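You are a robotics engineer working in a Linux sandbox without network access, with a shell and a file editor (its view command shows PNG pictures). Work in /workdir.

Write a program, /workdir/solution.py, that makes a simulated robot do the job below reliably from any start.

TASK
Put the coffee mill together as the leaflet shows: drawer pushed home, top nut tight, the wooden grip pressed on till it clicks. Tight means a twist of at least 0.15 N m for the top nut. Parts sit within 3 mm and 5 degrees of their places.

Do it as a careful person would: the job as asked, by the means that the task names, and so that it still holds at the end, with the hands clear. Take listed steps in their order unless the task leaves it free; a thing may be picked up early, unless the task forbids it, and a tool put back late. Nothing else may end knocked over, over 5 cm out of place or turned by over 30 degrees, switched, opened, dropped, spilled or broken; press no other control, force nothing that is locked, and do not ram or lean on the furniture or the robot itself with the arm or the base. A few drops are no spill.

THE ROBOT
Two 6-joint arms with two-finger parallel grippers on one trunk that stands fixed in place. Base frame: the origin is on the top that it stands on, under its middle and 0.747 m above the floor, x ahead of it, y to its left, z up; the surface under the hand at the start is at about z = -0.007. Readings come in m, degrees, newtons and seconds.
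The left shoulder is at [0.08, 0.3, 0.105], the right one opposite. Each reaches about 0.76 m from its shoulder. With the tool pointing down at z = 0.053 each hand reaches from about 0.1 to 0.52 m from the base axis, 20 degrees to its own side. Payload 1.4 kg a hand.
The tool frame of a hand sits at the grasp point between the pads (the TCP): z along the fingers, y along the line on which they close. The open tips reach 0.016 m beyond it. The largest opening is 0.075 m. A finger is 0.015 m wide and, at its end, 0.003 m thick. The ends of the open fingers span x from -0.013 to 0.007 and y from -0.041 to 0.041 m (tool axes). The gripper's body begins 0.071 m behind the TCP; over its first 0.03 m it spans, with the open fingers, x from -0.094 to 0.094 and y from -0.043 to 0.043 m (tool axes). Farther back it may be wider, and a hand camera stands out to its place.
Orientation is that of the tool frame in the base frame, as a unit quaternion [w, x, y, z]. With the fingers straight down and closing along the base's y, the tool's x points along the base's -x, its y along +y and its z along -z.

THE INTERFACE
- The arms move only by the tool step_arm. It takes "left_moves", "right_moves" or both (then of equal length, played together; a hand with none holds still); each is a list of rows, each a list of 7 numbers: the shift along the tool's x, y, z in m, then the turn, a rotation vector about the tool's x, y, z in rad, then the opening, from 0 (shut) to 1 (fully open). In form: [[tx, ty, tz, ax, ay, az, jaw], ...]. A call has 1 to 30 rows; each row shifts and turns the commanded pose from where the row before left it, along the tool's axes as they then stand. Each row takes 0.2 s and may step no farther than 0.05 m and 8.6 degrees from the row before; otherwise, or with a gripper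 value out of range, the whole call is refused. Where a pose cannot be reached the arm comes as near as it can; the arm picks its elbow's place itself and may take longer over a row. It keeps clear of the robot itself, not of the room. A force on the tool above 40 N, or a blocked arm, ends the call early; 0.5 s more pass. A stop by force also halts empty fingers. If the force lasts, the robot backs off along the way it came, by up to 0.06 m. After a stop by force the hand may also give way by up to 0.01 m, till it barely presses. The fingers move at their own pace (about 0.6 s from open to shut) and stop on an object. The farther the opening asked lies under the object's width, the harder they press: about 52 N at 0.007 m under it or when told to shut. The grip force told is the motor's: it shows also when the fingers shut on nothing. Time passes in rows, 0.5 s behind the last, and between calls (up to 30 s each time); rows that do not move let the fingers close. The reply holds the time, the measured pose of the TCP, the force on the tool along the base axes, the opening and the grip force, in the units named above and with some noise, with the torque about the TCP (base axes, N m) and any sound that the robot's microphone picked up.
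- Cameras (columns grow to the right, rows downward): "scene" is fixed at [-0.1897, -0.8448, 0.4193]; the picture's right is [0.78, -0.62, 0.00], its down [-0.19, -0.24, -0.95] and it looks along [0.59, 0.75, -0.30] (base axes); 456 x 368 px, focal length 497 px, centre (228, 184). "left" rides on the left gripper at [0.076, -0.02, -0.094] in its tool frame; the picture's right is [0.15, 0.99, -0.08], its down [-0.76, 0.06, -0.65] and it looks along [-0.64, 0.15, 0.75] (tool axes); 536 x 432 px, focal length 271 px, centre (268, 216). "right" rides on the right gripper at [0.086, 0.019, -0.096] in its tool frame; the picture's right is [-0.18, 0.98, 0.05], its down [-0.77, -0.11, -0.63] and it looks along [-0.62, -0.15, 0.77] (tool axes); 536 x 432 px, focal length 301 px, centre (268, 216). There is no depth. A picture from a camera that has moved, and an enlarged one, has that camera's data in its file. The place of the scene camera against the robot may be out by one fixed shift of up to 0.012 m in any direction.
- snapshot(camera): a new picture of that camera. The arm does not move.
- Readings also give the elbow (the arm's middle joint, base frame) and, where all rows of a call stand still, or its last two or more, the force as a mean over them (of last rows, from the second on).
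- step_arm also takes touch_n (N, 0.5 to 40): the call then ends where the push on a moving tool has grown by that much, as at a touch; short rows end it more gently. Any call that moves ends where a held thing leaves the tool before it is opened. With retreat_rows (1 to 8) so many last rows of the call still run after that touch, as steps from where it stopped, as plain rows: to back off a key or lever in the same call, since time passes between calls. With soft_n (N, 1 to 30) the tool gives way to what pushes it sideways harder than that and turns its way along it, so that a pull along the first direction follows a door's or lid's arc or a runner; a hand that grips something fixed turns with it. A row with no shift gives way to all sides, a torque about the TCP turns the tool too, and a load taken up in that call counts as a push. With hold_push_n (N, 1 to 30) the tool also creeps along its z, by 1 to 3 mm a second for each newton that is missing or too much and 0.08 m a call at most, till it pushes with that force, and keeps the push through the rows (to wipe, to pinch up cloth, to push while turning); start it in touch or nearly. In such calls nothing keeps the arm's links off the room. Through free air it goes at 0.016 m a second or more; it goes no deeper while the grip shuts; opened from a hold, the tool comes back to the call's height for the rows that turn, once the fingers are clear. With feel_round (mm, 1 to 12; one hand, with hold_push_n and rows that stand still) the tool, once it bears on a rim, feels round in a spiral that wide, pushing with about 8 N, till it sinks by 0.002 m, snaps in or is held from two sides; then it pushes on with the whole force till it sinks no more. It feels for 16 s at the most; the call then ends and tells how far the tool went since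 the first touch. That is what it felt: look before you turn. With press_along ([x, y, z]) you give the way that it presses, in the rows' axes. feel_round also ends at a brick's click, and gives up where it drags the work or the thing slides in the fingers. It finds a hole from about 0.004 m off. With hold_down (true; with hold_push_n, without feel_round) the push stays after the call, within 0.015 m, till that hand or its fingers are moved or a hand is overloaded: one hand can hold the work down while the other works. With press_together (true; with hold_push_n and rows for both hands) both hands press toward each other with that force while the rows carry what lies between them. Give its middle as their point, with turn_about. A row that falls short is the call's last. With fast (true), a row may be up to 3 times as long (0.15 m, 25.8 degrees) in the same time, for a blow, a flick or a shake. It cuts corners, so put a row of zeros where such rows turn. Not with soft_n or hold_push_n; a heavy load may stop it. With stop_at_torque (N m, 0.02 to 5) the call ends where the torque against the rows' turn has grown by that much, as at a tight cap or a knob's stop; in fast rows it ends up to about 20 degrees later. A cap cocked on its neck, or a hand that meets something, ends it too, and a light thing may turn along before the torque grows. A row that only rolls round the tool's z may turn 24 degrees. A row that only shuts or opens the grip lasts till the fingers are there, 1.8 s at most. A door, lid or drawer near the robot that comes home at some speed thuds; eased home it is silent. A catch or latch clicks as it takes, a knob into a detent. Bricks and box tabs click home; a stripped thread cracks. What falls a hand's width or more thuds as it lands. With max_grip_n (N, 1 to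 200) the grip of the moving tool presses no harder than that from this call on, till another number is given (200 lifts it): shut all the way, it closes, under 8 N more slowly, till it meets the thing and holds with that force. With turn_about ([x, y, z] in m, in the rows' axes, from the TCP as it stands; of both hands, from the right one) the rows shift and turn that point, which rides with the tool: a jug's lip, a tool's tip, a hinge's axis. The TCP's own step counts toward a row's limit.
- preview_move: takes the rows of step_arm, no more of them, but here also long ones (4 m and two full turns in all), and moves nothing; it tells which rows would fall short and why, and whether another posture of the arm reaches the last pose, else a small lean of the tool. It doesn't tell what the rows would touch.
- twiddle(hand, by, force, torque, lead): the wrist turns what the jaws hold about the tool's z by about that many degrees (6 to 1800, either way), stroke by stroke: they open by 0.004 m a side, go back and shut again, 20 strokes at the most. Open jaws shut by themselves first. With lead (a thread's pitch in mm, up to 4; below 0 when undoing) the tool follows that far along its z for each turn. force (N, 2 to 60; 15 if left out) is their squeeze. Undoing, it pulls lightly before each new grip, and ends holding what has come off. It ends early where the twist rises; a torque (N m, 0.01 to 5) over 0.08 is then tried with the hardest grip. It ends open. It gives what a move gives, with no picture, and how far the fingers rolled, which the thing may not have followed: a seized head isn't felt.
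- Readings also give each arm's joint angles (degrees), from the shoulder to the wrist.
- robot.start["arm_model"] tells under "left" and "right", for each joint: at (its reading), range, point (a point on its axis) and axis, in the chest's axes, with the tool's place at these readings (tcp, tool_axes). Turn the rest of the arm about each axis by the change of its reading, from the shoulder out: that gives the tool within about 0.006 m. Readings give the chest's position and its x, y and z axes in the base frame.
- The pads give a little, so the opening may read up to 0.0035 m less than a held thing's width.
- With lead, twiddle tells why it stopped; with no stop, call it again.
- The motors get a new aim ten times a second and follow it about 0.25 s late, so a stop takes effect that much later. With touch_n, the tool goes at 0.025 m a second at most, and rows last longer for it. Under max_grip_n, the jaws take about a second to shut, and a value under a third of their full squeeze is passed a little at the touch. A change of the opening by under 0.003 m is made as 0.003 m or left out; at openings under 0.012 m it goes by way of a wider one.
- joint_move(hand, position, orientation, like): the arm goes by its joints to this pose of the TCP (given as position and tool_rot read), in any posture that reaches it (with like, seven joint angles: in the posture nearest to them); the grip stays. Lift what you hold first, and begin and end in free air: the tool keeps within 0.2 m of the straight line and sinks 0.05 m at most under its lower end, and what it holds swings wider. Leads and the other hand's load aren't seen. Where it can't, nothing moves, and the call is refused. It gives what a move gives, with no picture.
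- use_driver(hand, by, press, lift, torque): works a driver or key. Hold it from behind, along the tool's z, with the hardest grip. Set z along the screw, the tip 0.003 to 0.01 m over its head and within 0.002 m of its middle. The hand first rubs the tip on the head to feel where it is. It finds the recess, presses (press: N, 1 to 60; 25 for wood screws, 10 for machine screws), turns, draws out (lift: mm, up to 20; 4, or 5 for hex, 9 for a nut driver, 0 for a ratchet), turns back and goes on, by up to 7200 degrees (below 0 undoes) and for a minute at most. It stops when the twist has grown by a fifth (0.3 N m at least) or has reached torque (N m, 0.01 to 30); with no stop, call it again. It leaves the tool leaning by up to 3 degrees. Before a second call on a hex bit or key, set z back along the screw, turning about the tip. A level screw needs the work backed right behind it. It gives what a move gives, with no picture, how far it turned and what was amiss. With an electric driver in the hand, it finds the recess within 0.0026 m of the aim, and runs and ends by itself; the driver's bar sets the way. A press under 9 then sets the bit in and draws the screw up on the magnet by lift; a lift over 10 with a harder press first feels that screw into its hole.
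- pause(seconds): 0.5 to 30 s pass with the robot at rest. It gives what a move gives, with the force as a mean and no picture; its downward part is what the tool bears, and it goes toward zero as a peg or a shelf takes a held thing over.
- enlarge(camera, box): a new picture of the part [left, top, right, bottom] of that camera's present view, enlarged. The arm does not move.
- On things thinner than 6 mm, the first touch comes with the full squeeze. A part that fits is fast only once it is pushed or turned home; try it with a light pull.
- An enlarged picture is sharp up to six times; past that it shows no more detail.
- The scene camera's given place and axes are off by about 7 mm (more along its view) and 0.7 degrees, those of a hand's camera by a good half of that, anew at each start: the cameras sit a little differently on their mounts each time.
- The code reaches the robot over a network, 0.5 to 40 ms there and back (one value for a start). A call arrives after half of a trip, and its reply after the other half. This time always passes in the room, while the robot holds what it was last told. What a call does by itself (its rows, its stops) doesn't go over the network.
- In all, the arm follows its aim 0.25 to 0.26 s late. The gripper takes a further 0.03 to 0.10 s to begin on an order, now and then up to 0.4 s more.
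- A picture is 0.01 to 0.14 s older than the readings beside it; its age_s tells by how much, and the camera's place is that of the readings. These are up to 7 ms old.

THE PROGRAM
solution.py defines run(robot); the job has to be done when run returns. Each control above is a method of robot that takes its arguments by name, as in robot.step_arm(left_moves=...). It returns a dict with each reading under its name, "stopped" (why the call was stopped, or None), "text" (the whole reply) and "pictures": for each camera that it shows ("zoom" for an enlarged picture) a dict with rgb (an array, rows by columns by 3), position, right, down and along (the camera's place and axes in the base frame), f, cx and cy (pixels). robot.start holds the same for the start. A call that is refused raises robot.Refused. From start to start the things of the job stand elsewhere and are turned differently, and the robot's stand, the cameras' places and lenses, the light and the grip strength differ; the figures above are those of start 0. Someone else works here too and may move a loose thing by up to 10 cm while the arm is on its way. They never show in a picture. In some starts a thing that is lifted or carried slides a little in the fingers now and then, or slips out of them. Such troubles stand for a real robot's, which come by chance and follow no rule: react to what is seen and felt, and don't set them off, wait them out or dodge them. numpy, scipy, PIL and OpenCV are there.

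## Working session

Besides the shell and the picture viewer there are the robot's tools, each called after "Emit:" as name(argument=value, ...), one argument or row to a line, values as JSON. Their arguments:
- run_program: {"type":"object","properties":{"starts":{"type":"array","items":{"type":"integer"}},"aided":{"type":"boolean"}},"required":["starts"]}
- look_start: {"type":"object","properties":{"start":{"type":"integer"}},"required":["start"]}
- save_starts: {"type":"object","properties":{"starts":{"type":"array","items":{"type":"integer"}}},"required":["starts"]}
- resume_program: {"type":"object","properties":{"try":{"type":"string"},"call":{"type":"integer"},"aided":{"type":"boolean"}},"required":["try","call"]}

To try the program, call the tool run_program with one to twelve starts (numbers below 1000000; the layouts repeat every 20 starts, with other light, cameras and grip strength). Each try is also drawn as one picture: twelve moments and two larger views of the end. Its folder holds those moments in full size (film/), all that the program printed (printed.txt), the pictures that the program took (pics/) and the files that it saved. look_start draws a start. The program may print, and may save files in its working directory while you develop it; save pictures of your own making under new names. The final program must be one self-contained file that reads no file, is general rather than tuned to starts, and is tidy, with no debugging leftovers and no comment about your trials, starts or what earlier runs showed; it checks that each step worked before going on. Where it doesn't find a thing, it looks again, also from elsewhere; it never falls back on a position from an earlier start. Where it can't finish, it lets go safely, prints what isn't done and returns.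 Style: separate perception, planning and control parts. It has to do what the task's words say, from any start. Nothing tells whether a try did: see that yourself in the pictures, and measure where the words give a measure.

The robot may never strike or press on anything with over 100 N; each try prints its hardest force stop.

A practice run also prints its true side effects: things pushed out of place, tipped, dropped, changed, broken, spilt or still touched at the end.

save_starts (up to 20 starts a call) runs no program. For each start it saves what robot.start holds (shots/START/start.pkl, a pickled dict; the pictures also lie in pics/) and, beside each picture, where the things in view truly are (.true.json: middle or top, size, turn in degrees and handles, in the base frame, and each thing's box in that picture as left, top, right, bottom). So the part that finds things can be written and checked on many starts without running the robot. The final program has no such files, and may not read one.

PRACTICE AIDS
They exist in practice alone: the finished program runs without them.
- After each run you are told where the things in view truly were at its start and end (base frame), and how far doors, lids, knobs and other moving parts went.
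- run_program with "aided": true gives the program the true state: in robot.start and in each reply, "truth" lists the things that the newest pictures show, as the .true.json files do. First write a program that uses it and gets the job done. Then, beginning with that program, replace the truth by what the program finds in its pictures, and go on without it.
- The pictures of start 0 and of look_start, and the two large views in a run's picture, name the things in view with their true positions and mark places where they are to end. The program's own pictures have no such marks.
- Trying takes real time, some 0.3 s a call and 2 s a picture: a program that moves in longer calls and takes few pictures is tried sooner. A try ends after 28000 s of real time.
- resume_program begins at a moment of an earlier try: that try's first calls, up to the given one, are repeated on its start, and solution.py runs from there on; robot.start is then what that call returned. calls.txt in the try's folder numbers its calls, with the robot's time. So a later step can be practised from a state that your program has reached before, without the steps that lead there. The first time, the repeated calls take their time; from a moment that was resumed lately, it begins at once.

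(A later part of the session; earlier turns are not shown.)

```bash
cd /workdir && cat src/50_planning.py
```

```text
# ---------------------------------------------------------------------------
# Planning: clearance, routes and viewpoints
# ---------------------------------------------------------------------------

HAND_BALLS = np.array([(x, y, -70, 22) for x in (-84, -58, -32, -6) for y in (-45, -15, 15, 45)]
                      + [(-44, 0, z, 37) for z in (-110, -145, -180)] + [(-82, 0, -100, 26), (10, 0, -118, 14),
                                                                         (45, 0, -113, 16)]) * MM
TRUNK_BALLS = np.array([(-0.12 * z, 0, z, 0.058) for z in np.arange(0, 0.7, 0.05)])
FOOT_BALLS = np.array([(0, 0, 0, 0.065), *((0, y, -0.075, 0.065) for y in (-0.06, 0, 0.06))])  # from an arm's shoulder
ELBOW_UP = np.array([-180, -45, 30, -180, -180, -180]) * DEG  # beyond these angles an arm may flip into another posture
FAR = 0.06  # clearances beyond this count as this


def joint_room(q):
    """How far the joints stay from their limits; negative or NaN where they can't get there."""
    return np.minimum(q - JOINT_MIN, JOINT_MAX - q).min(-1)


def arm_balls(arm, q):
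    """Balls (centre and radius) that cover an arm, but for its fingers."""
    joints = apply(arm.calibration.base, arm_points(q))
    shares = [(0, s) for s in (0.4, 0.6, 0.8)] + [(1, s) for s in np.linspace(0, 1, 6)] + [(2, 0.6)]
    links = np.stack([joints[..., k, :] * (1 - s) + joints[..., k + 1, :] * s for k, s in shares], -2)
    wrist_motor = joints[..., 3:, :] - 0.065 * (turn(2, q[..., 0]) @ turn(1, q[..., 1:4].sum(-1)))[..., None, :3, 0]
    camera = apply(arm.calibration.mount, [0, 0, -13 * MM])
    hand = apply(arm.pose_at(q), np.vstack([HAND_BALLS[:, :3], camera]))
    return as_balls(np.concatenate([links, wrist_motor, hand], -2),
                    np.r_[np.full(len(shares), 0.05), 0.048, HAND_BALLS[:, 3], 0.023])


def as_balls(points, radii=0.0):
    return np.concatenate([points, np.broadcast_to(radii, points.shape[:-1])[..., None]], -1)


def finger_balls(arm, q, gap):
    return as_balls(apply(arm.pose_at(q), finger_points(gap)))


def cover(arm, q, gap):
    """Balls that cover a whole arm."""
    return np.concatenate([arm_balls(arm, q), finger_balls(arm, q, gap)[..., ::3, :] + [0, 0, 0, 3 * MM]], -2)


def apart(balls, others):
    """For each row of balls, the least distance to any of the other balls."""
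    others = np.reshape(others, (-1, 4))
    gaps = (cdist(balls[..., :3].reshape(-1, 3), others[:, :3]) - others[:, 3]).min(1)
    return (gaps.reshape(balls.shape[:-1]) - balls[..., 3]).min(-1)


def nearest(bodies, balls):
    """For each row of balls, the least distance to any of the bodies."""
    points, radii = balls[..., :3], balls[..., 3]
    out = np.full(points.shape[:-1], FAR)
    for body in bodies:
        corners = body.corners()
        beyond = np.maximum(corners.min(0) - points, points - corners.max(0)).max(-1)
        near = beyond - radii < np.minimum(out.min(-1, keepdims=True), FAR / 2)
        if near.any():
            out[near] = np.minimum(out[near], body.distance(points[near]) - radii[near])
    return out.min(-1)


def shortfall(value, least, enough):
    """A cost that is 0 where there is enough of something, 1 at the least that will do and infinite below it."""
    return np.where(value >= least, np.maximum(enough - value, 0) / (enough - least), np.inf)


def posture_cost(arm, q):
    """What it costs for joints to be near their limits, or for the arm to reach far; worst of the first axis."""
    reach = norm(tool_pose(q)[..., :2, 3], axis=-1).max(0)
    room = np.minimum(joint_room(q), joint_room(q - arm.calibration.errors[:6]) + 1 * DEG).min(0)
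    return 1.8 * shortfall(room, 4 * DEG, 16 * DEG) + np.fmax(reach - 0.42, 0) / 0.08


def levelled(q, verticals):
    """The postures with the tool turned on the spot till given directions (tool axes) point up, where it can."""
    tools = tool_pose(q)
    axes = np.cross(unit(verticals), tools[:, 2, :3])
    angles = np.arctan2(norm(axes, axis=1), (unit(verticals) * tools[:, 2, :3]).sum(1))
    tools[:, :3, :3] @= Rotation.from_rotvec(unit(axes) * angles[:, None]).as_matrix()
    level = joints_for(tools)
    return np.where(np.isfinite(level).all(1, keepdims=True), level, q)


def forced_sway(starts, ends):
    """How far the joints' limits make a load tip halfway between two postures."""
    verticals = tool_pose(starts)[:, 2, :3] + tool_pose(ends)[:, 2, :3]
    return np.maximum(5 * DEG - joint_room(levelled((starts + ends) / 2, verticals)), 0)


def cheapest(options):
    return min(options, key=lambda option: option.cost, default=None)


def distance_from_site(sites, points):
    """How far some points are from the ground that the mill, its drawer and the hand behind that need."""
    local = apply(inverse(sites), points) / MM
    lane = np.where(local[..., 2] > 14, 155, 100)
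    beyond = [np.abs(local[..., :2]) - 64,
              np.stack([np.abs(local[..., 0]) - 35, np.abs(local[..., 1] + lane) - lane], -1)]
    return norm(np.maximum(beyond, 0), axis=-1).min((0, 2)) * MM


@contextlib.contextmanager
def supposing(thing, attribute, value):
    """Plans as if something were otherwise."""
    real = getattr(thing, attribute)
    setattr(thing, attribute, value)
    try:
        yield
    finally:
        setattr(thing, attribute, real)


class Planner:
    """Finds postures and routes that keep an arm clear of everything."""

    def __init__(self, scene, arms):
        self.scene, self.arms = scene, list(arms)
        self.random = np.random.default_rng(1)
        self.whim = 0.0  # how much chance goes into the choices, so that one that keeps failing isn't repeated
        postures = self.random.uniform(np.array([-110, -45, 30, 10, -75, -110]) * DEG,
                                       np.array([110, 60, 140, 82, 75, 110]) * DEG, (150000, 6))
        tools = tool_pose(postures)
        height, reach = tools[:, 2, 3], norm(tools[:, :2, 3], axis=1)
        sound = (tools[:, 2, 2] < -0.2) & (np.abs(height - 0.12) < 0.18) & (reach > 0.16)
        self.postures, self.tools = postures[sound], tools[sound]

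    def other(self, arm):
        return next(other for other in self.arms if other is not arm)

    def clearance(self, arm, q, gap=None, load=None, part=None):
        """Least distance of the arm from all else, for each posture; `load` is a body posed in the tool frame.

        With `part`, the hand is about to take or place that part: the fingers may then come close to things,
        the load may touch what it goes on, and the other arm is taken to make way.
        """
        if gap is None:
            gap = arm.opening if arm.load is None else arm.gap
        solid, tips = arm_balls(arm, q), finger_balls(arm, q, gap)
        bodies = [body for body in self.scene.parts.values() if body not in (arm.load, part)]
        slack = 0 if part is None else 3 * MM
        out = np.minimum(nearest(bodies + [part] * (load is None and slack > 0), solid), nearest(bodies, tips) + slack)
        if load is not None:
            carried = as_balls(apply(arm.pose_at(q), load.skin()))
            passed = [body for body in bodies if not slack or body not in self.scene.stack]
            out = np.minimum(out, nearest(passed, carried))
            tips = np.concatenate([tips, carried], -2)
        balls = np.concatenate([solid, tips], -2)
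        room = self.scene.room.distance(balls[..., :3]) + slack * min(self.whim, 2)
        above_table = balls[..., 2] + 3 * slack * (balls[..., 3] == 0)
        other = self.other(arm)
        robot = [TRUNK_BALLS, FOOT_BALLS + [*arm.shoulder, 0], FOOT_BALLS + [*other.shoulder, 0.02]]
        if part is None:
            robot.append(cover(other, other.q, other.gap))
        moving = np.concatenate([solid[:, 3:], tips[:, ::3]], -2)
        folded = norm(moving[:, 8:, None, :3] - solid[:, None, :3, :3], axis=-1) - moving[:, 8:, 3:] - solid[0, 0, 3]
        return np.min([out, (np.minimum(room, above_table) - balls[..., 3]).min(1), apart(moving, np.vstack(robot)),
                       folded.min((1, 2))], axis=0)

    def route(self, arm, goal, margin=18 * MM):
        """Joint waypoints to a posture that keep a load level. Near its ends a route may be as tight as they are."""
        load = None if arm.load is None else arm.load.at(arm.hold)
        ends = np.array([arm.q, goal])
        if not joint_room(goal) > 0:
            raise Trouble(f"a pose is out of the {arm.side} arm's reach")
        tight = self.clearance(arm, ends, load=load) - 1.5 * MM
        weights = np.array([1, 1, 1, 0.6, 0.5, 0.3])
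        verticals = unit(np.linspace(*tool_pose(ends)[:, 2, :3], 120))

        def free(a, b):
            q = np.linspace(a, b, 2 + int(norm((b - a) * weights) / (2 * DEG)))
            need = np.minimum(margin, (tight + 0.06 * norm((q[:, None] - ends) * weights, axis=-1)).min(1))
            return all(np.all(self.clearance(arm, q[k::4], load=load) >= need[k::4])
                       for k in (0, 2, 1, 3) if k < len(q))

        def sway(q):
            return np.arccos((tool_pose(q)[..., 2, :3] @ verticals[::7].T).max(-1).clip(-1, 1)) * (load is not None)

        if sway(ends.mean(0)) < 8 * DEG and free(*ends):
            return [goal]
        raised = arm.joints_at(lifted(arm.pose_at(ends)[:, None], np.array([0.04, 0.09, 0.15]))).reshape(-1, 6)
        nodes = np.vstack([ends, raised[np.isfinite(raised).all(1)]])
        known, lowest = {}, np.maximum(np.minimum(ends.min(0), ELBOW_UP), JOINT_MIN + 5 * DEG)
        for scatter, most_sway in zip((0.15, 0.3, 0.5, 0.8), np.array([12, 17, 28, 180]) * DEG):
            fresh = (ends[0] + np.linspace(-0.1, 1.1, len(verticals))[:, None] * (ends[1] - ends[0])
                     + self.random.normal([0, -0.5, -0.3, 0, 0, 0], size=(len(verticals), 6)) * scatter)
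            nodes = np.vstack([nodes, fresh if load is None or most_sway > 1 else levelled(fresh, verticals)])
            nodes[2:] = np.clip(nodes[2:], lowest, JOINT_MAX - 5 * DEG)
            sways = np.maximum(sway((nodes + nodes[:, None]) / 2), np.maximum.outer(sway(nodes), sway(nodes)))
            costs = (cdist(nodes * weights, nodes * weights) + 0.05 + 8 * sways ** 2) * (sways < most_sway)
            shut = self.clearance(arm, nodes, load=load) < np.r_[-1, -1, np.full(len(nodes) - 2, margin)]
            costs[shut] = costs[:, shut] = 0
            for _ in range(120):
                for (i, j), is_free in known.items():
                    costs[i, j] = costs[j, i] = costs[i, j] * is_free
                before = dijkstra(costs, indices=1, return_predecessors=True)[1]
                if before[0] < 0:
                    break
                chain = [0]
                while chain[-1] != 1:
                    chain.append(before[chain[-1]])
                for pair in itertools.pairwise(chain):
                    if pair not in known:
                        known[pair] = free(*nodes[list(pair)])
                if all(known[pair] for pair in itertools.pairwise(chain)):
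                    return list(nodes[chain[1:]])
        raise Trouble(f"no free way for the {arm.side} arm")

    def viewpoint(self, arm, points, distance, elevation, merit=None, blockers=(), keep_off=None, floor=0.06):
        """A free posture from which the hand's camera sees the points.

        `merit` rates the directions from the points to the camera; the arm stays away from the balls `keep_off`
        and above the height `floor`.
        """
        cameras = arm.calibration.base @ self.tools @ arm.calibration.mount
        middle = np.mean(points, axis=0)
        local, offset = apply(inverse(cameras), middle), cameras[:, :3, 3] - middle
        across, down = (local[:, :2] / np.maximum(local[:, 2:], 1e-6)).T
        score = (-((norm(offset, axis=1) - distance) / 0.08) ** 2
                 - ((np.arcsin(unit(offset)[:, 2]) - elevation) / (18 * DEG)) ** 2
                 - 0.3 * norm(self.postures - arm.q, axis=1) + (merit(unit(offset)) if merit else 0))
        score -= 40 * (np.maximum(np.abs(across) - 0.5, 0) + np.maximum(np.abs(down + 0.25) - 0.2, 0)).clip(max=1)
        score += self.random.uniform(0, 2 * self.whim, len(score))
        best, best_score = None, -np.inf
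        for batch in np.argsort(-score)[:6000].reshape(-1, 20):
            if score[batch[0]] < best_score:
                break
            balls = cover(arm, self.postures[batch], 0)
            good = (balls[..., 2] - balls[..., 3])[:, 3:].min(1) > floor
            if keep_off is not None:
                good &= apart(balls, keep_off) > 0.04
            if good.any():
                good &= self.clearance(arm, self.postures[batch], 0) > 22 * MM
            for k in batch[good]:
                score[k] -= 12 * np.mean(np.any([body.hides(points, cameras[k, :3, 3]) for body in blockers], axis=0))
                if score[k] > best_score:
                    best, best_score = k, score[k]
        if best is None:
            raise Trouble(f"no place for the {arm.side} camera to look from")
        dbg("viewpoint", best_score, level=2)  #DBG
        return self.postures[best]

    def effort(self, arm, paths, gap, part, least=4 * MM):
        """What each of some tool paths to a part costs an arm."""
        q = arm.joints_at(paths.swapaxes(0, 1))
        costs = posture_cost(arm, q) + self.random.uniform(0, self.whim, len(paths))
        live = np.isfinite(costs)
        if live.any():
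            space = np.min([self.clearance(arm, some[live], gap, part=part) for some in q], axis=0)
            costs[live] += 2.2 * shortfall(space, least, 3 * least + 3 * MM)
        return costs

    def reach(self, paths, grasps, part):
        """Of some tool paths to a part, one for each grasp, the best as a transfer of the bare tool, or None."""
        totals = {arm: grasps.costs + self.effort(arm, paths, grasps.width, part) for arm in self.arms}
        return cheapest(Transfer(arm, grasps.tools[total.argmin()], grasps.width, paths[total.argmin()], total.min())
                        for arm, total in totals.items() if np.isfinite(total.min()))

    def taking(self, arm, body, grasps, least=1.5 * MM):
        tools = body.pose @ grasps.tools
        return self.effort(arm, way_to(tools, hover(body, tools)), opening_for(grasps.width), body, least)

    def transfer(self, body, grasps, ways, way_costs=0.0):
        """The best arm, grasp and way, or None. A way lists the part's poses from free air to its place."""
        found, weight = [], WEIGHTS.get(self.scene.name_of(body), 0)
        for arm in [arm for arm in self.arms if arm.load is body] or self.arms:
            if arm.load is body:
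                grasps = Grasps(inverse(arm.hold)[None], np.zeros(1), grasps.width)
            puts = arm.joints_at(ways.swapaxes(0, 1)[:, :, None] @ grasps.tools)
            costs = grasps.costs + np.reshape(way_costs, (-1, 1)) + posture_cost(arm, puts)
            if arm.load is not body:
                live = np.isfinite(costs).any(0)
                costs[:, live] += self.taking(arm, body, replace(grasps, tools=grasps.tools[live]))
                way, grasp = np.nonzero(np.isfinite(costs))
                takes = arm.joints_at(lifted(body.pose @ grasps.tools, 30 * MM))
                if len(way):
                    costs[way, grasp] += (1 + weight) * forced_sway(takes[grasp], puts[0, way, grasp]) / (40 * DEG)
            order = np.argsort(costs, axis=None)[:min(200, np.isfinite(costs).sum())]
            for way, grasp in zip(*np.unravel_index(order, costs.shape)):
                load = body.at(inverse(grasps.tools[grasp]))
                if self.clearance(arm, puts[:, way, grasp], grasps.width + 8 * MM, load, body).min() > 3 * MM:
                    found.append(Transfer(arm, grasps.tools[grasp], grasps.width, ways[way], costs[way, grasp]))
                    break
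        return cheapest(found)

    def fitting(self, name):
        """The transfer that brings a part to its place on the mill, or None."""
        body = self.scene.parts[name]
        return self.transfer(body, grasps_for(name, body), ways_for(name, self.scene.parts))

    def push(self):
        """The fingertips' way behind the drawer's knob, from well clear of it to just beyond home."""
        options, parts = pushers(), self.scene.parts
        out, up = drawer_out(parts["mill"], parts["drawer"].pose), misplacement("drawer", parts)[1] / MM
        paths = drawer_pose(parts["mill"], [out + 24, out + 8, -6], [8, up, 0]) @ options.tools[:, None]
        return self.reach(paths, options, parts["drawer"])

    def clamp(self):
        options, parts = clamps(self.scene.parts["crank"]), self.scene.parts
        paths = parts["crank"].pose @ options.tools[:, None] @ lifted(np.eye(4), np.array([-40 * MM, 0]))
        return self.reach(paths, options, parts["grip"])

    def nut_turns(self):
        """The ways in which a hand can turn the nut."""
        nut = self.scene.parts["nut"]
        for arm, side, pitch in itertools.product(self.arms, np.array([0, -15, 15]) * DEG, np.array([30, 36]) * DEG):
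            yaw = heading(arm.shoulder - nut.middle()) + side
            way = lifted(nut_tools(nut, yaw, pitch), np.array([28 * MM, 0]))
            q = arm.joints_at(np.concatenate([way, nut_tools(nut, yaw + STROKE, pitch)]))
            cost = posture_cost(arm, q) + (abs(side) + 3 * pitch - 90 * DEG) / (60 * DEG)
            if np.isfinite(cost) and self.clearance(arm, q, opening_for(24 * MM), part=nut).min() >= 5 * MM:
                yield NutWork(arm, way, yaw, pitch, cost)

    def nut_work(self):
        """How to turn the nut and hold the crank back, so that the crank's end stays where it is easy to reach."""
        mill, crank, nut = (self.scene.parts[name] for name in ("mill", "crank", "nut"))
        found = []
        for work in self.nut_turns():
            arm, helper = work.arm, self.other(work.arm)
            swept = cover(arm, arm.joints_at(np.concatenate([work.way, work.tools(nut, STROKE)])), opening_for(24 * MM))
            for azimuth in heading(helper.shoulder - nut.middle()) + np.arange(-45, 46, 10) * DEG:
                post = post_tools(mill, azimuth)
                q, from_crank = helper.joints_at(post), abs(wrap(azimuth - heading(crank.pose[:3, 0])))
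                cost = work.cost + posture_cost(helper, q) + shortfall(from_crank, 17 * DEG, 25 * DEG)
                if np.isfinite(cost):
                    cost += (2 * shortfall(apart(cover(helper, q, 0), swept).min(), 8 * MM, 30 * MM)
                             + shortfall(self.clearance(helper, q, 0, part=crank).min(), 6 * MM, 20 * MM))
                if np.isfinite(cost):
                    found.append(replace(work, cost=cost, post=post, azimuth=azimuth))
        return cheapest(found)

    def site(self, fixed):
        """Where the mill should stand, and the names of the parts in the way there; `fixed` ones have to stay."""
        mill = self.scene.parts["mill"]
        grid = np.meshgrid(np.arange(0.255, 0.42, 0.015), np.arange(-0.12, 0.13, 0.015), 0, ALL_ROUND)
        sites = np.concatenate([[mill.pose], (shift(np.stack(grid[:3], -1)) @ turn(2, grid[3])).reshape(-1, 4, 4)])
        reach = np.max([norm(sites[:, :2, 3] - arm.shoulder[:2], axis=1) for arm in self.arms], axis=0)
        costs = np.maximum(reach - 0.39, 0) / 0.025 + norm(sites[:, :2, 3] - mill.pose[:2, 3], axis=1) / 0.3
        costs[1:] += 1.6 + np.abs(wrap(heading(sites[1:, :3, 0]) - heading(mill.pose[:3, 0]))) / np.pi
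        costs += shortfall(self.scene.room.distance(apply(sites, mill.shape.skin)).min(1), 18 * MM, 50 * MM)
        live = np.isfinite(costs)
        with supposing(self.scene, "parts", {}):
            mills, nowhere = mill.at(sites[live, None]), mill.at(shift(-UP))
            costs[live] += np.min([sum(self.effort(arm, lane_tools(mills, up), 0, nowhere, least)
                                       for up, least in ((0, 5 * MM), (45, 14 * MM))) for arm in self.arms], axis=0)
        off_table = [*self.scene.stack, *(arm.load for arm in self.arms)]
        crowding = {name: 1.2 * np.minimum(shortfall(distance_from_site(sites, body.skin()), 16 * MM, 45 * MM), 1)
                    for name, body in self.scene.parts.items() if body not in off_table}
        costs += sum(some * (1 + 9 * (name in fixed) * some ** 4) for name, some in crowding.items())
        best = np.inf, None, []
        for k in np.argsort(costs)[:40]:
            if costs[k] < best[0] - 0.3:
                names = [name for name in crowding if self.hinders(name, mill.at(sites[k]))]
                names.sort(key=lambda name: name == "drawer")
                total = costs[k] + sum(20 if name in fixed else 1.2 - crowding[name][k] for name in names)
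                best = min(best, (total, sites[k], names), key=lambda option: option[0])
        if best[1] is None:
            raise Trouble("no place where the mill could be worked on")
        dbg("site", best[1][:3, 3] / MM, heading(best[1][:3, 0]) / DEG, "cost", best[0], costs[0], best[2])  #DBG
        return best[1:]

    def hinders(self, name, mill):
        """Whether a part would be in the way of a mill and its drawer, or too near it to be taken."""
        body, hopper = self.scene.parts[name], self.scene.parts["hopper"]
        space = distance_from_site(mill.pose[None], body.skin())[0]
        if space < 16 * MM or space > 0.1 or name == "holder":
            return space < 16 * MM
        tower = {"mill": mill}
        if name not in ("drawer", "shaft", "ring", "hopper"):
            tower["hopper"] = hopper.at(stacked(mill, [SEATED["hopper"] + 10])[0, 0])
        with supposing(self.scene, "parts", tower):
            return min(self.taking(arm, body, grasps_for(name, body), 5 * MM).min() for arm in self.arms) > 2.2

    def mill_move(self, site):
        """The transfer that brings the mill to its site, turned as nearly right as one grasp allows."""
        mill = self.scene.parts["mill"]
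        ways = lifted((site @ turn(2, ALL_ROUND))[:, None], np.array([25 * MM, 0]))
        return self.transfer(mill, grasps_for("mill", mill), ways, 2 * np.abs(wrap(ALL_ROUND)) + 2 * (ALL_ROUND > 0))

    def aside(self, name, site):
        """The transfer that sets a part down clear of the mill's site, where it is easy to take.

        What has tipped over is stood up if one grasp will do; what is upside down is first tipped onto its side.
        What hangs askew in a hand is set down as it hangs, if nothing else can be done.
        """
        body = self.scene.parts[name]
        tip = min(RESTS[name], key=lambda tip: abs(tip * DEG - lean(body.pose)))
        on_side = 85 if name == "hopper" else 110
        move = self.setting_down(name, site, np.unique([min(tip, on_side), RESTS[name][0]]) * DEG)
        if move is None and any(arm.load is body for arm in self.arms):
            move = self.setting_down(name, site, np.array([lean(body.pose)]))
        return move

    def setting_down(self, name, site, tips):
        body = self.scene.parts[name]
        axes = apply(turn(2, heading(body.pose[:3, 2])) @ turn(1, tips), UP)
        models = [body.at(aligned(body.pose, axis)) for axis in axes]
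        rests = np.array([shift(-model.middle() * [1, 1, 0]) @ settled(model) for model in models])
        radius = max(norm(body.at(rest).skin()[:, :2], axis=1).max() for rest in rests)
        spots = ground_cells(np.array([[0.1, -0.6], [0.5, 0.61]]), 0.02).reshape(-1, 3)
        others = np.vstack([other.skin() for other in self.scene.parts.values() if other is not body])
        space = np.min([cdist(spots[:, :2], others[:, :2]).min(1), self.scene.room.bare(spots),
                        distance_from_site(shift(-spots) @ site, [[0, 0, 0]])], axis=0) - radius
        reach = np.min([norm(spots[:, :2] - arm.shoulder[:2], axis=1) for arm in self.arms], axis=0)
        costs = (2 * shortfall(space, 12 * MM, 60 * MM) + ((reach - 0.3) / 0.09) ** 2
                 + norm(spots[:, :2] - body.middle()[:2], axis=1) / 0.3)
        found = []
        for _ in range(10):
            k = costs.argmin()
            if costs[k] >= min([move.cost - 1 for move in found], default=np.inf):
                break
            poses = shift(spots[k]) @ turn(2, ALL_ROUND[::2]) @ rests[:, None]
            ways = lifted(poses.reshape(-1, 1, 4, 4), np.array([30 * MM, 0]))
            way_costs = costs[k] + np.concatenate([self.follow_up(name, some, site) for some in poses])
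            found += filter(None, (self.transfer(body, grasps, ways, way_costs + 0.7 * min(rank, 1))
                                   for rank, grasps in enumerate([grasps_for(name, body), *spare_grasps(name, body)])))
            costs[norm(spots - spots[k], axis=1) < 0.07] = np.inf
        return cheapest(found)

    def follow_up(self, name, poses, site):
        """What it will cost to fit a part from each of some poses all round, if need be after turning it once more."""
        parts, arms, costs = self.scene.parts, [copy.copy(arm) for arm in self.arms], []
        for arm in arms:
            arm.load = None
        with supposing(parts["mill"], "pose", site), supposing(self, "arms", arms):
            for pose in poses[:1] if name in ROUND and lean(poses[0]) < 5 * DEG else poses:
                with supposing(parts[name], "pose", pose):
                    costs.append(getattr(self.fitting(name), "cost", 12))
        turns = np.abs(wrap(ALL_ROUND[::2] - ALL_ROUND[::2, None]))
        return (costs + 3 * (turns > 0) + turns).min(1)
```

```bash
cd /workdir && cat src/60_control.py
```

```text
# ---------------------------------------------------------------------------
# Control: moving soft, sticky joints
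#
# A joint only moves once its aim is a dead band ahead of it, so every aim is
# led by that much in the sense in which the joint has to go. Slow aims make a
# joint stick and jump; small corrections are therefore given as short pulses.
# ---------------------------------------------------------------------------

DEAD_BAND = np.array([0.45, 0.4, 0.45, 0.6, 0.85, 0.6]) * DEG
DEAD_BAND_PER_LOAD = np.array([0, 0.09, 0.1, 0.5, 0.5, 0]) * DEG  # per N m of gravity torque
DROOP = np.array([0, -0.02, 0.05, 0.1, 0.55, 0]) * DEG  # per N m of gravity torque
STIFFNESS = np.array([80.0, 80.0, 80.0, 15.0, 15.0, 15.0])  # N m per radian
ROW_SHIFT, ROW_TURN, ROWS_PER_CALL = 0.048, 8.3 * DEG, 30
PULSE_SCATTER = np.array([0.14, 0.18, 0.22, 0.12, 0.1, 0.1]) * DEG
SHOULDER = np.eye(6)[1]
FULL_SQUEEZE = 200  # N, more than the fingers have
STAND = shift([0, 0, 2 * MM]) @ turn(1, -1.1 * DEG)  # the base frame against the table, till that is measured


def read_pose(side, reply):
    pose = shift(reply[f"{side}_position"])
    pose[:3, :3] = Rotation.from_quat(np.roll(reply[f"{side}_tool_rot"], -1)).as_matrix()
    return pose


def read_joints(side, reply):
    """The joint readings, refined by the tool's pose, which is told more finely."""
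    sense = -SIDES[side]
    told = (np.delete(reply[f"{side}_joint angles"], 2) - [0, 0, 0, 0, 90, 0]) * [sense, 1, 1, 1, sense, sense] * DEG
    tool = tool_pose(told)
    weights = np.repeat([9, 0.8], 3)
    miss = pose_error(tool, inverse(ARM_BASES[side]) @ read_pose(side, reply), tool[:3, 3]) * weights
    slopes = jacobian(told, tool[:3, 3]) * weights[:, None]
    return told + np.linalg.solve(slopes.T @ slopes + np.eye(6), slopes.T @ miss)


def told_camera_pose(picture):
    pose = shift(picture["position"])
    axes = np.column_stack([picture[key] for key in ("right", "down", "along")])
    pose[:3, :3] = Rotation.from_matrix(axes).as_matrix()
    return pose


def paced(start, end, speed):
    """Joint angles, one set per row, that ease from start to end at a share of the top speed."""
    poses = tool_pose(np.linspace(start, end, 9))
    steps = np.array([to_twist(step) for step in inverse(poses[:-1]) @ poses[1:]])
    rows = 8 * max(norm(steps[:, :3], axis=1).max() / ROW_SHIFT, norm(steps[:, 3:], axis=1).max() / ROW_TURN)
    share = np.linspace(0, 1, int(1.5 * rows / speed) + 3)[1:, None]
    return start + (end - start) * share ** 2 * (3 - 2 * share)


class Arm:
    """What the program knows of one arm: where it is and what it was last told."""

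    def __init__(self, side, start):
        self.side = side
        mount = inverse(read_pose(side, start)) @ told_camera_pose(start["pictures"][side])
        self.calibration = Calibration(side, STAND @ ARM_BASES[side], mount)
        self.read = self.aim = read_joints(side, start)
        self.rounding = np.eye(4)  # from the aim to the pose that the rows add up to
        self.anchored = False  # whether the aim is exactly known
        self.play = np.zeros(6)  # on which side of its backlash each joint rests
        self.sense = np.zeros(6)  # on which side of its dead band each aim lies
        self.friction = np.ones(6)  # this arm's dead bands against the usual ones
        self.boost = np.full((2, 6), 0.6 * DEG)  # what a pulse needs beyond the dead band, down and up
        self.weight, self.force = 0.0, np.zeros(3)  # what the tool has to carry, and to push with
        self.gap = self.opening = start[f"{side}_grip_width"]
        self.load, self.hold = None, np.eye(4)  # the held body and its pose in the tool frame
        self.girth = 0.0  # the fingers' gap when they took it
        self.way = []  # the tool poses by which it has come in from free air

    @property
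    def q(self):
        return self.calibration.joints(self.read, self.play)

    @property
    def tool(self):
        return self.pose_at(self.q)

    @property
    def shoulder(self):
        return self.calibration.base[:3, 3]

    @property
    def jaw(self):
        return float(np.clip(self.opening / FULL_GAP, 0, 1))

    def pose_at(self, q):
        return self.calibration.base @ tool_pose(q)

    def joints_at(self, pose):
        return joints_for(inverse(self.calibration.base) @ pose)

    def slopes(self, point):
        """How each joint moves a point that rides on the tool, and turns the tool."""
        base = self.calibration.base
        return np.kron(np.eye(2), base[:3, :3]) @ jacobian(self.q, apply(inverse(base), point))

    def load_torques(self, q):
        return (self.force + self.weight * UP) @ jacobian(q, apply(tool_pose(q), PAD))[:3]

    def dead_band(self, q):
        return self.friction * (DEAD_BAND + DEAD_BAND_PER_LOAD * np.abs(gravity_torques(q) - self.load_torques(q)))

    def aim_for(self, q, sense):
        read = q - self.calibration.errors[:6]
        read += q - self.calibration.joints(read, np.where(sense, sense, self.play))
        return read + sense * self.dead_band(q) - DROOP * gravity_torques(q) + self.load_torques(q) / STIFFNESS

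    def aims_along(self, path):
        """The aims that lead the joints along a path."""
        aims, self.sense = [], np.zeros(6)
        for before, q in itertools.pairwise([self.q, *path]):
            self.sense = np.clip(self.sense + (q - before) / (0.15 * DEG), -1, 1)
            aims.append(self.aim_for(q, self.sense))
        return aims

    def rows(self, aims):
        """Rows within the joints' ranges and to a tenth of a millimetre, whose rounding errors don't add up."""
        margin = (0.5 if self.anchored else 2.5) * DEG
        aims = np.clip(aims, JOINT_MIN + margin, JOINT_MAX - margin)
        rows, told = [], tool_pose(self.aim) @ self.rounding
        for goal in tool_pose(aims):
            twist = to_twist(inverse(told) @ goal)
            for pose in between(told, goal, 1 + int(max(norm(twist[:3]) / ROW_SHIFT, norm(twist[3:]) / ROW_TURN))):
                rows.append([*to_twist(inverse(told) @ pose).round(4).tolist(), self.jaw])
                told = told @ from_twist(rows[-1])
        self.aim, self.rounding = aims[-1], inverse(goal) @ told
        return rows

    def update(self, reply):
        read = read_joints(self.side, reply)
        change = (read - self.read) * (np.abs(read - self.read) > 0.08 * DEG)
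        self.play = np.where(np.abs(change) > 2 * DEG, self.sense, np.clip(self.play + change / BACKLASH, -1, 1))
        self.read, self.gap = read, reply[f"{self.side}_grip_width"]
        if self.load is not None:
            self.load.pose = self.tool @ self.hold

    def has_slipped(self):
        """Whether the fingers have lost their load, and shut on nothing or on something thinner, like the shaft."""
        return self.load is not None and self.gap < 0.55 * self.girth

    def unload(self):
        self.load, self.hold, self.girth, self.weight = None, np.eye(4), 0.0, 0.0

    def learn(self):
        """After a move through free air, corrects the dead bands by where the joints came to rest."""
        band, lag = self.dead_band(self.q), self.aim - self.aim_for(self.q, self.sense)
        dbg("learn", self.side[0], lag / DEG, self.sense, self.friction * 10, "w %.1f" % np.linalg.lstsq((jacobian(self.q, apply(tool_pose(self.q), PAD))[2] / STIFFNESS * (abs(self.sense) == 1))[:, None], lag, rcond=None)[0][0], level=4)  #DBG
        surprise = np.clip(self.sense * lag / band, -0.5, 0.5) * (np.abs(self.sense) == 1)
        self.friction = np.clip(self.friction * (1 + 0.1 * surprise), 0.6, 1.7)


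class Rig:
    """The robot's two arms and hand cameras."""

    def __init__(self, robot):
        self.robot = robot
        self.arms = [Arm(side, robot.start) for side in SIDES]
        self.reply = robot.start
        self.clicks = 0  # how many the microphone has picked up

    def send(self, aims, **options):
        """Plays one list of joint aims per arm; all motions come down to this."""
        rows = {arm: arm.rows(some) for arm, some in aims.items()}
        count = max(map(len, rows.values()))
        for arm, some in rows.items():
            some += [[0.0] * 6 + [arm.jaw]] * (count - len(some))
        for first in range(0, count, ROWS_PER_CALL):
            moves = {f"{arm.side}_moves": some[first:first + ROWS_PER_CALL] for arm, some in rows.items()}
            self.reply = self.robot.step_arm(**moves, **options)
            self.clicks += len(re.findall(r"heard:.*(snap|click)", self.reply["text"]))
            stopped = self.reply["stopped"] or "short by" in self.reply["text"] and "stopped short"
            if stopped:
                break
        for arm in self.arms:
            arm.update(self.reply)
        if stopped:
            for arm in self.arms:
                arm.aim, arm.anchored = arm.read if self.reply["stopped"] else arm.aim_for(arm.q, np.zeros(6)), False
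            raise (Slip if "held thing" in stopped else Trouble)(f"an arm was {stopped}")
        if any(arm.has_slipped() for arm in self.arms):
            raise Slip("a part has slipped out of the fingers")

    def anchor(self, arm):
        """Sends an arm in free air to where it is, so that its aim is known: at the start, and after a stop."""
        pose = ARM_BASES[arm.side] @ tool_pose(arm.read)
        quaternion = np.roll(Rotation.from_matrix(pose[:3, :3]).as_quat(), 1)
        with contextlib.suppress(self.robot.Refused):
            self.reply = self.robot.joint_move(
                hand=arm.side, position=pose[:3, 3].tolist(), orientation=quaternion.tolist(),
                like=list(self.reply[f"{arm.side}_joint angles"]))
            arm.aim, arm.rounding, arm.anchored = arm.read, np.eye(4), True
            arm.update(self.reply)
        dbg("anchor", arm.side, arm.anchored)  #DBG

    def drive(self, paths, **options):
        if not all(np.all((path > JOINT_MIN - 3 * DEG) & (path < JOINT_MAX + 3 * DEG)) for path in paths.values()):
            raise Trouble("a pose is out of reach")
        self.send({arm: arm.aims_along(path) for arm, path in paths.items()}, **options)
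        dbg_state(self, paths)  #DBG

    def travel(self, routes, speed=0.9):
        """Takes one arm or both through free air, by way of some joint waypoints."""
        self.drive({arm: np.vstack([paced(a, b, speed) for a, b in itertools.pairwise([arm.q, *route])])
                    for arm, route in routes.items()})
        for arm, route in routes.items():
            arm.learn() if arm.anchored else self.anchor(arm)
            if norm(arm.tool[:3, 3] - arm.pose_at(route[-1])[:3, 3]) > 0.03:
                raise Trouble(f"the {arm.side} arm didn't get where it was sent")

    def slide(self, arm, pose, step=6 * MM):
        """Moves the tool straight to a pose, by so much a row; what it holds turns about its own origin."""
        twist = to_twist(inverse(arm.tool) @ pose)
        count = 1 + int(max(norm(twist[:3]), 0.08 * norm(twist[3:])) / step)
        self.drive({arm: arm.joints_at(between(arm.tool @ arm.hold, pose @ arm.hold, count) @ inverse(arm.hold))})

    def swivel(self, arm, point, angle):
        """Turns the tool about the vertical through a point; returns the pose that it was sent to."""
        poses = about(point, turn(2, np.linspace(0, angle, 3 + int(abs(angle) / (7 * DEG)))[1:])) @ arm.tool
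        self.drive({arm: arm.joints_at(poses)})
        return poses[-1]

    def withdraw(self, arm):
        """Backs the tool out alongside the way by which it came in."""
        while len(arm.way) > 1:
            (outer, inner), arm.way = arm.way[-2:], arm.way[:-1]
            leg = unit(outer[:3, 3] - inner[:3, 3])
            left = (outer - arm.tool)[:3, 3] @ leg
            askew = to_twist(inverse(inner) @ arm.tool)
            goal = outer @ from_twist(askew * 25 * DEG / max(norm(askew[3:]), 25 * DEG))
            goal[:3, 3] = arm.tool[:3, 3] + left * leg
            if left > 0:
                self.slide(arm, goal, 9 * MM)

    def pulse(self, arm, nudge):
        """Kicks some joints on by a little, and learns how hard a kick each one needs."""
        before, arm.sense = arm.q, np.sign(nudge)
        side = (nudge > 0).astype(int), np.arange(6)
        peak = arm.aim_for(before + nudge, arm.sense) + arm.sense * arm.boost[side] + 0.3 * nudge
        self.send({arm: [peak, arm.aim_for(before + nudge, np.zeros(6))]})
        short = (before + nudge - arm.q) * arm.sense
        dbg("pulse", nudge / DEG * 10, (arm.q - before) / DEG * 10, arm.boost[side] / DEG * 10, level=4)  #DBG
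        gain = np.where(short > 0.7 * np.abs(nudge), 0.22 * DEG, np.clip(0.5 * short, -0.25 * DEG, 0.15 * DEG))
        arm.boost[side] = np.clip(arm.boost[side] + gain, -0.2 * DEG, 1.5 * DEG)

    def trim(self, arm, pose, point, tolerance, tries=12, on_arc=False):
        """Nudges as few joints as will do, till a point on the tool and its turn are within tolerance.

        With `on_arc`, the arc on which the shoulder swings that point counts as the vertical.
        """
        rider = apply(inverse(pose), point)
        for count in range(tries):
            here = apply(arm.tool, rider)
            slopes, measure = arm.slopes(here), np.eye(6)
            if on_arc:
                measure[:2, 2] = -slopes[:2, 1] / slopes[2, 1]
            miss = measure @ pose_error(arm.tool, pose, here) / tolerance
            slopes = measure @ slopes / tolerance[:, None]
            dbg("trim", count, miss * tolerance / [MM, MM, MM, DEG, DEG, DEG], level=2)  #DBG
            if np.abs(miss).max() < 1:
                return True
            choices = []
            for chosen in list(itertools.product((0, 1), repeat=6))[1:]:
                nudge = np.linalg.lstsq(slopes * chosen, miss, rcond=1e-6)[0] * chosen
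                choices.append((norm(miss - slopes @ nudge) ** 2 + norm(slopes * chosen * PULSE_SCATTER) ** 2, nudge))
            nudge = min(choices, key=lambda choice: choice[0])[1]
            if np.abs(nudge).max() > 1.5 * DEG:
                self.drive({arm: np.linspace(arm.q, arm.q + nudge, 3)[1:]})
            else:
                self.pulse(arm, nudge)
        return False

    def relax(self, *arms):
        """Takes the aims back to where the arms are, so that they push on nothing."""
        for arm in arms:
            arm.force = np.zeros(3)
        self.drive({arm: np.array([arm.q] * 2) for arm in arms})

    def set_gap(self, arm, opening, squeeze=FULL_SQUEEZE):
        arm.opening = opening
        self.drive({arm: np.array([arm.q] * (3 if opening else 6))}, max_grip_n=squeeze)

    def twist(self, arm):
        """The torque that works against a clockwise turn about the vertical, with the joints' friction."""
        return self.reply[f"{arm.side}_wrist_torque"][2]

    def view(self, arm, picture=None):
        return View(picture or self.robot.start["pictures"][arm.side], arm.calibration, arm.read, arm.play, arm.gap)

    def sees(self, arm, points):
        whole = self.view(arm)
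        pixels, depth = whole.project(np.array([points]))
        return np.mean((sample(whole.open_area(), pixels) == 255) & (depth > 0) & (depth < 0.5)) > 0.4

    def look(self, arm, points=None):
        """A picture from a hand's camera; with points, an enlarged one of just those."""
        if points is None:
            return self.view(arm, self.robot.snapshot(camera=arm.side)["pictures"][arm.side])
        whole = self.view(arm)
        pixels = np.clip(whole.project(points)[0], 0, whole.size)
        half = whole.size * np.clip((np.ptp(pixels, axis=0) / whole.size).max() * 1.1 + 0.06, 1 / 6, 1) / 2
        middle = np.clip((pixels.min(0) + pixels.max(0)) / 2, half, whole.size - half)
        box = np.r_[middle - half, middle + half].round().astype(int).tolist()
        return self.view(arm, self.robot.enlarge(camera=arm.side, box=box)["pictures"]["zoom"])
```

```bash
cd /workdir && cat src/64_handling.py
```

```text
# ---------------------------------------------------------------------------
# Control: looking for parts, taking them and letting them go
# ---------------------------------------------------------------------------

SURVEY = np.array([
    [0, 0, 80, 75, 0, 0], [40, -25, 100, 80, 15, 80], [35, -25, 110, 80, -50, 100], [5, -10, 105, 75, -40, 105],
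    [5, -30, 115, 75, -60, 100], [-50, -20, 65, 80, -30, 105], [-65, -20, 110, 75, -60, 75], [-25, -10, 95, 45, 0, 0],
    [60, -15, 95, 75, 10, -65], [50, -20, 75, 80, -5, -105], [45, -35, 110, 75, -5, -110], [55, -30, 105, 80, 20, -90],
    [40, -10, 95, 75, 40, -95], [50, 15, 70, 75, 45, -105], [40, -5, 45, 75, 60, -105], [-5, 10, 75, 80, 50, -100],
    [-5, -15, 90, 80, 60, -100], [-20, -35, 110, 75, 50, -100], [-25, -25, 100, 80, 15, -105],
    [15, -35, 120, 80, 30, -105], [50, -35, 125, 65, 60, -90], [45, 0, 100, 40, 50, -100]]) * DEG
PARKED = np.array([5, -25, 90, 78, 0, 0]) * DEG


def mirrored(arm, q):
    """The left arm's joint angles, or their mirror image for the right arm."""
    sign = SIDES[arm.side]
    return q * [sign, 1, 1, 1, sign, sign]


class Handler:
    """Moves the arms about the scene, and keeps the scene up to date."""

    def __init__(self, robot):
        self.rig, self.scene = Rig(robot), Scene()
        self.arms, self.parts = self.rig.arms, self.scene.parts
        self.planner = Planner(self.scene, self.arms)
        self.doubted = set()  # the parts that a glance has missed during this step, rightly or not

    def free_arms(self):
        return [arm for arm in self.arms if arm.load is None]

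    def held_parts(self):
        return [self.scene.name_of(arm.load) for arm in self.arms if arm.load is not None]

    def loose_parts(self):
        """The parts that rest on the table by themselves."""
        return [name for name, body in self.parts.items() if body not in self.scene.stack
                and name not in self.held_parts() and body.skin()[:, 2].min() < 4 * MM]

    # Getting about

    def leave(self, arm):
        """Backs an arm out into free air. Empty fingers then shut as it sets off, unless something is between them."""
        self.rig.withdraw(arm)
        if arm.load is None and nearest(self.parts.values(), finger_balls(arm, arm.q, 0)) > 2 * MM:
            arm.opening = 0

    def go(self, arm, q, opening=0):
        """Takes an arm to a posture, and there opens its empty fingers; the other arm makes way if it has to."""
        self.leave(arm)
        other = self.planner.other(arm)
        if apart(cover(arm, q, opening), cover(other, other.q, other.gap)) < 8 * MM:
            self.park(other)
        try:
            route = self.planner.route(arm, q)
        except Trouble:
            self.park(other)
            route = self.planner.route(arm, q, 8 * MM)
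        self.rig.travel({arm: route})
        if arm.load is None and opening != arm.opening:
            self.rig.set_gap(arm, opening)

    def park(self, arm):
        self.leave(arm)
        self.rig.travel({arm: self.planner.route(arm, mirrored(arm, PARKED))})

    def enter(self, arm, way, opening=0):
        """Takes an arm to the beginning of a way in, which it will also leave by."""
        self.go(arm, arm.joints_at(way[0]), opening)
        arm.way = way

    def watch(self, arm, tools, points, elevation=25 * DEG):
        """Takes the other arm clear of this arm's way through some tool poses, to see the points from another side."""
        helper, q = self.planner.other(arm), arm.joints_at(tools)
        swept = np.vstack([*cover(arm, np.vstack([np.linspace(q[0], q[1], 6), q[2:]]), FULL_GAP), as_balls(points)])
        own = unit((tools[-1] @ arm.calibration.mount)[:3, 3] - tools[-1, :3, 3])
        blockers = [*self.scene.stack, *gripper_bodies(tools[-1], 0.03)]
        self.go(helper, self.planner.viewpoint(helper, points, 0.27, elevation, lambda ways: -4 * (ways @ own) ** 2,
                                               blockers, swept))

    # Looking

    def survey(self):
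        """Looks the table over with both hands' cameras, calibrates the arms, and finds the parts and all else."""
        rig, scene = self.rig, self.scene
        views = [rig.look(arm) for arm in self.arms]
        rig.travel({arm: [arm.joints_at(lifted(arm.tool, 0.035) @ turn(1, -4 * DEG))] for arm in self.arms})
        for count, q in enumerate(SURVEY):
            for arm in self.arms:
                arm.opening = FULL_GAP * (count < 2)
            rig.travel({arm: [mirrored(arm, q)] for arm in self.arms})
            views += [rig.look(arm) for arm in self.arms]
        points = calibrate(views)
        scene.lost, volume = set(LOOKS), EdgeVolume(views, WORK_AREA)
        for name in LOOKS:
            if name in scene.lost and (found := scene.search(name, volume)):
                scene.put(name, found[0])
        if len(scene.parts) < 3:
            raise Trouble("the mill's parts aren't on the table")
        points = apply(scene.level(views, [arm.calibration for arm in self.arms]), points)
        scene.room = Room(views, points, list(self.parts.values()))

    def find_lost(self):
        """Looks for the lost parts: where they may have dropped in, around where they were, and all over the table."""
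        scene, missed = self.scene, set(self.scene.lost)
        for look in (self.look_in_seat, self.look_around, self.look_everywhere):
            for name in LOOKS:
                if name in scene.lost and (name in self.parts or look == self.look_everywhere):
                    look(name)
        scene.room.admit([self.parts[name] for name in missed if self.parts[name] not in scene.stack[1:]])

    def look_in_seat(self, name):
        body = self.parts[name]
        for seat in seats_for(name, self.parts):
            last_seen, body.pose = body.pose, seat
            if refit_fallen(self.scene, name, self.close_up(all_round(body), 0.24, 35 * DEG)):
                self.scene.lost.discard(name)
                self.scene.stack += [body] * in_place(name, self.parts)
                return
            body.pose = last_seen

    def look_around(self, name):
        spot, views = self.parts[name].middle() * [1, 1, 0.3], []
        for arm in self.arms:
            self.park(arm)
        for arm in self.free_arms():
            for way in apply(turn(2, heading(arm.shoulder - spot) + np.array([-1.4, 0, 1.4])), [1, 0, 0]):
                posture = self.planner.viewpoint(arm, [spot], 0.33, 55 * DEG, lambda ways: 5 * ways @ way, floor=0.16)
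                self.go(arm, posture)
                views.append(self.rig.look(arm))
            self.park(arm)
        self.pick_out(EdgeVolume(views, spot[:2] + [[-0.2], [0.2]]))

    def look_everywhere(self, name):
        self.pick_out(self.overview())
        if name in self.scene.lost:
            raise Trouble(f"can't find the {name}")

    def review(self):
        """Looks whether the loose parts are still where they were, and notes where those are that have gone."""
        scene, volume = self.scene, self.overview()
        for name in self.loose_parts():
            before = [(thing, thing.pose) for thing in (*self.parts.values(), *volume.views)]
            views = nearest_views(volume.views, self.parts[name].middle(), 6)
            if len(views) > 1 and not refit_standing(scene, name, views):
                scene.lose(name)
            restore(before)
        self.pick_out(volume)
        scene.lost.clear()

    def overview(self):
        views = []
        for arm in self.free_arms():
            postures = mirrored(arm, SURVEY)
            for q in postures[self.planner.clearance(arm, postures, 0) > 25 * MM]:
                self.go(arm, q)
                views.append(self.rig.look(arm))
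            self.park(arm)
        return EdgeVolume(views, WORK_AREA)

    def pick_out(self, volume):
        """Searches some pictures for the lost parts, and takes a closer look at each find."""
        dbg_mark(self, volume)  #DBG
        for name in LOOKS:
            if name in self.scene.lost:
                any(self.examine(name, suspect) for suspect in self.scene.suspects(name, volume))

    def examine(self, name, suspect):
        """Takes a close look at what may be a lost part; tells whether it is."""
        last_seen = [(body, body.pose) for body in self.parts.values()]
        self.scene.put(name, suspect)
        with contextlib.suppress(Trouble):
            views = self.close_up(self.parts[name].corners(1.8), 0.3, 50 * DEG, floor=0.16)
            dbg_mark(self, views)  #DBG
            if refit_tumbled(self.scene, name, views):
                return True
        restore(last_seen)
        self.scene.lose(name)
        return False

    def close_up(self, points, distance, elevation, floor=0.06):
        for arm in self.free_arms():
            self.go(arm, self.planner.viewpoint(arm, points, distance, elevation, None, self.scene.stack, floor=floor))
        return self.views(self.free_arms()[0], points)

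    def views(self, arm, points):
        """Close pictures of some points from this arm's camera, and from the other one if it sees them."""
        other = self.planner.other(arm)
        views = [self.rig.look(a, points) for a in (arm, other) if a is arm or self.rig.sees(a, points)]
        for view, onlooker in zip(views, (other, arm)):
            view.others = gripper_bodies(onlooker.tool, onlooker.gap)
        return views

    def glance(self):
        """Looks whether the loose parts that are in plain view are still where they were."""
        for arm in self.arms:
            view, other = self.rig.look(arm), self.planner.other(arm)
            view.others = gripper_bodies(other.tool, other.gap)
            for name in sorted(set(self.loose_parts()) - self.doubted):
                sight_line = as_balls(np.linspace(view.pose[:3, 3], self.parts[name].middle(), 20))
                if apart(sight_line, arm_balls(other, other.q)) > 0 and is_gone(self.scene, name, view):
                    self.doubted.add(name)
                    raise self.scene.lose(name)

    def confirm(self, arm, name):
        """Checks that a part on the table is still where it was, and refines its pose."""
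        body = self.parts[name]
        before, points = body.skin(), np.vstack([member.corners() for member in self.scene.group(name)])
        if not refit_standing(self.scene, name, self.views(arm, points)):
            raise self.scene.lose(name)
        if norm(body.skin() - before, axis=1).max() > 8 * MM:
            raise Trouble(f"the {name} has shifted")

    def sight(self, arm, focus=()):
        """Refines how the held part sits in the hand and, with points to focus on there, where the mill is."""
        name = self.scene.name_of(arm.load)
        views = self.views(arm, np.vstack([arm.load.corners(), *focus]))
        seen = refit_held(self.scene, name, apply(arm.tool, PAD), views, len(focus) > 0)
        arm.hold = inverse(arm.tool) @ arm.load.pose
        if not seen:
            raise Trouble(f"the {name} doesn't show in the hand as it should")

    # Taking and letting go

    def take(self, name, transfer):
        rig, arm, body = self.rig, transfer.arm, self.parts[name]
        dbg("take", name, arm.side, transfer.cost, arm.joints_at(np.concatenate([[body.pose], transfer.stations[[0, -1]]]) @ transfer.grasp).ravel() / DEG)  #DBG
        tool = body.pose @ transfer.grasp
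        away = hover(body, tool)
        self.enter(arm, way_to(tool, away), opening_for(transfer.width))
        self.confirm(arm, name)
        self.glance()
        tool = shift(away - 5 * MM * unit(away)) @ body.pose @ transfer.grasp
        rig.trim(arm, tool, apply(tool, PAD), spread(2, 4, 2, 2))
        rig.slide(arm, shift(3 * MM * unit(away)) @ body.pose @ transfer.grasp)
        self.confirm(arm, name)
        self.close_on(arm, name, body.pose @ transfer.grasp, transfer.width)
        arm.weight, arm.way = WEIGHTS.get(name, 0.0), way_to(arm.way[-1], norm(away) * UP)
        rig.withdraw(arm)
        self.sight(arm)

    def close_on(self, arm, name, tool, width):
        pad = apply(tool, PAD)
        self.rig.trim(arm, tool, pad, spread(1.2, 1.2, 1, 1))
        self.rig.set_gap(arm, 0)
        dbg("gap", arm.gap / MM, width / MM)  #DBG
        if not max(width - 4.5 * MM, 1 * MM) < arm.gap < width + 3 * MM:
            raise Trouble(f"the fingers missed the {name}")
        arm.load, arm.hold, arm.girth = self.parts[name], inverse(arm.tool) @ self.parts[name].pose, arm.gap
        arm.hold[1, 3] -= apply(inverse(arm.tool), pad)[1]

    def fetch(self, name, transfer, focus, elevation=25 * DEG):
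        """Brings a part to the first station of its transfer, while the other camera watches some points."""
        arm, body = transfer.arm, self.parts[name]
        self.watch(arm, np.concatenate([[body.pose], transfer.stations]) @ transfer.grasp, focus, elevation)
        if self.rig.sees(self.planner.other(arm), self.parts["mill"].corners()) and arm.load is not self.parts["mill"]:
            self.confirm(self.planner.other(arm), "mill")
        if arm.load is None:
            self.take(name, transfer)
        self.enter(arm, transfer.stations @ inverse(arm.hold))

    def bring(self, arm, pose, point, tolerance, tries=12, on_arc=False):
        """Trims the held part to a pose; the tolerance holds at a point (mm) of the part."""
        return self.rig.trim(arm, pose @ inverse(arm.hold), arm.load.at(pose).point(point), tolerance, tries, on_arc)

    def release(self, arm):
        arm.weight = 0.0
        self.rig.relax(arm)
        arm.unload()
        self.rig.set_gap(arm, opening_for(arm.gap - 4 * MM))

    def carry(self, name, transfer):
        """Moves a part to another place on the table."""
        arm, body, place = transfer.arm, self.parts[name], transfer.stations[-1]
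        self.fetch(name, transfer, body.at(place).corners(), 40 * DEG)
        with contextlib.suppress(Trouble):
            self.sight(arm)
        self.rig.slide(arm, lifted(place, 9 * MM) @ inverse(arm.hold))
        self.bring(arm, lifted(place, 7 * MM), (0, 0, 0), spread(3, 3, 1.5, 2))
        self.rig.slide(arm, lifted(place, -3 * MM) @ inverse(arm.hold), 3 * MM)
        self.release(arm)
        body.pose = settled(body.at(aligned(body.pose, place[:3, 2])))
        if not lying(body):
            self.scene.fallen.discard(name)
        arm.way = way_to(arm.way[-1], 28 * MM * unit(hover(body, arm.tool)))
        self.rig.withdraw(arm)
        self.confirm(arm, name)

    def recover(self):
        """Brings the arms back into free air after something went wrong, and notes what they have lost."""
        with contextlib.suppress(Slip):
            self.rig.relax(*self.arms)
        for arm in sorted(self.arms, key=Arm.has_slipped, reverse=True):
            width = max(arm.gap, arm.girth)
            if arm.has_slipped():
                self.scene.lose(self.scene.name_of(arm.load))
                arm.unload()
            if arm.load is None and arm.gap > arm.opening + 2 * MM:
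                self.rig.set_gap(arm, opening_for(width - 4 * MM))
            self.rig.withdraw(arm)
```

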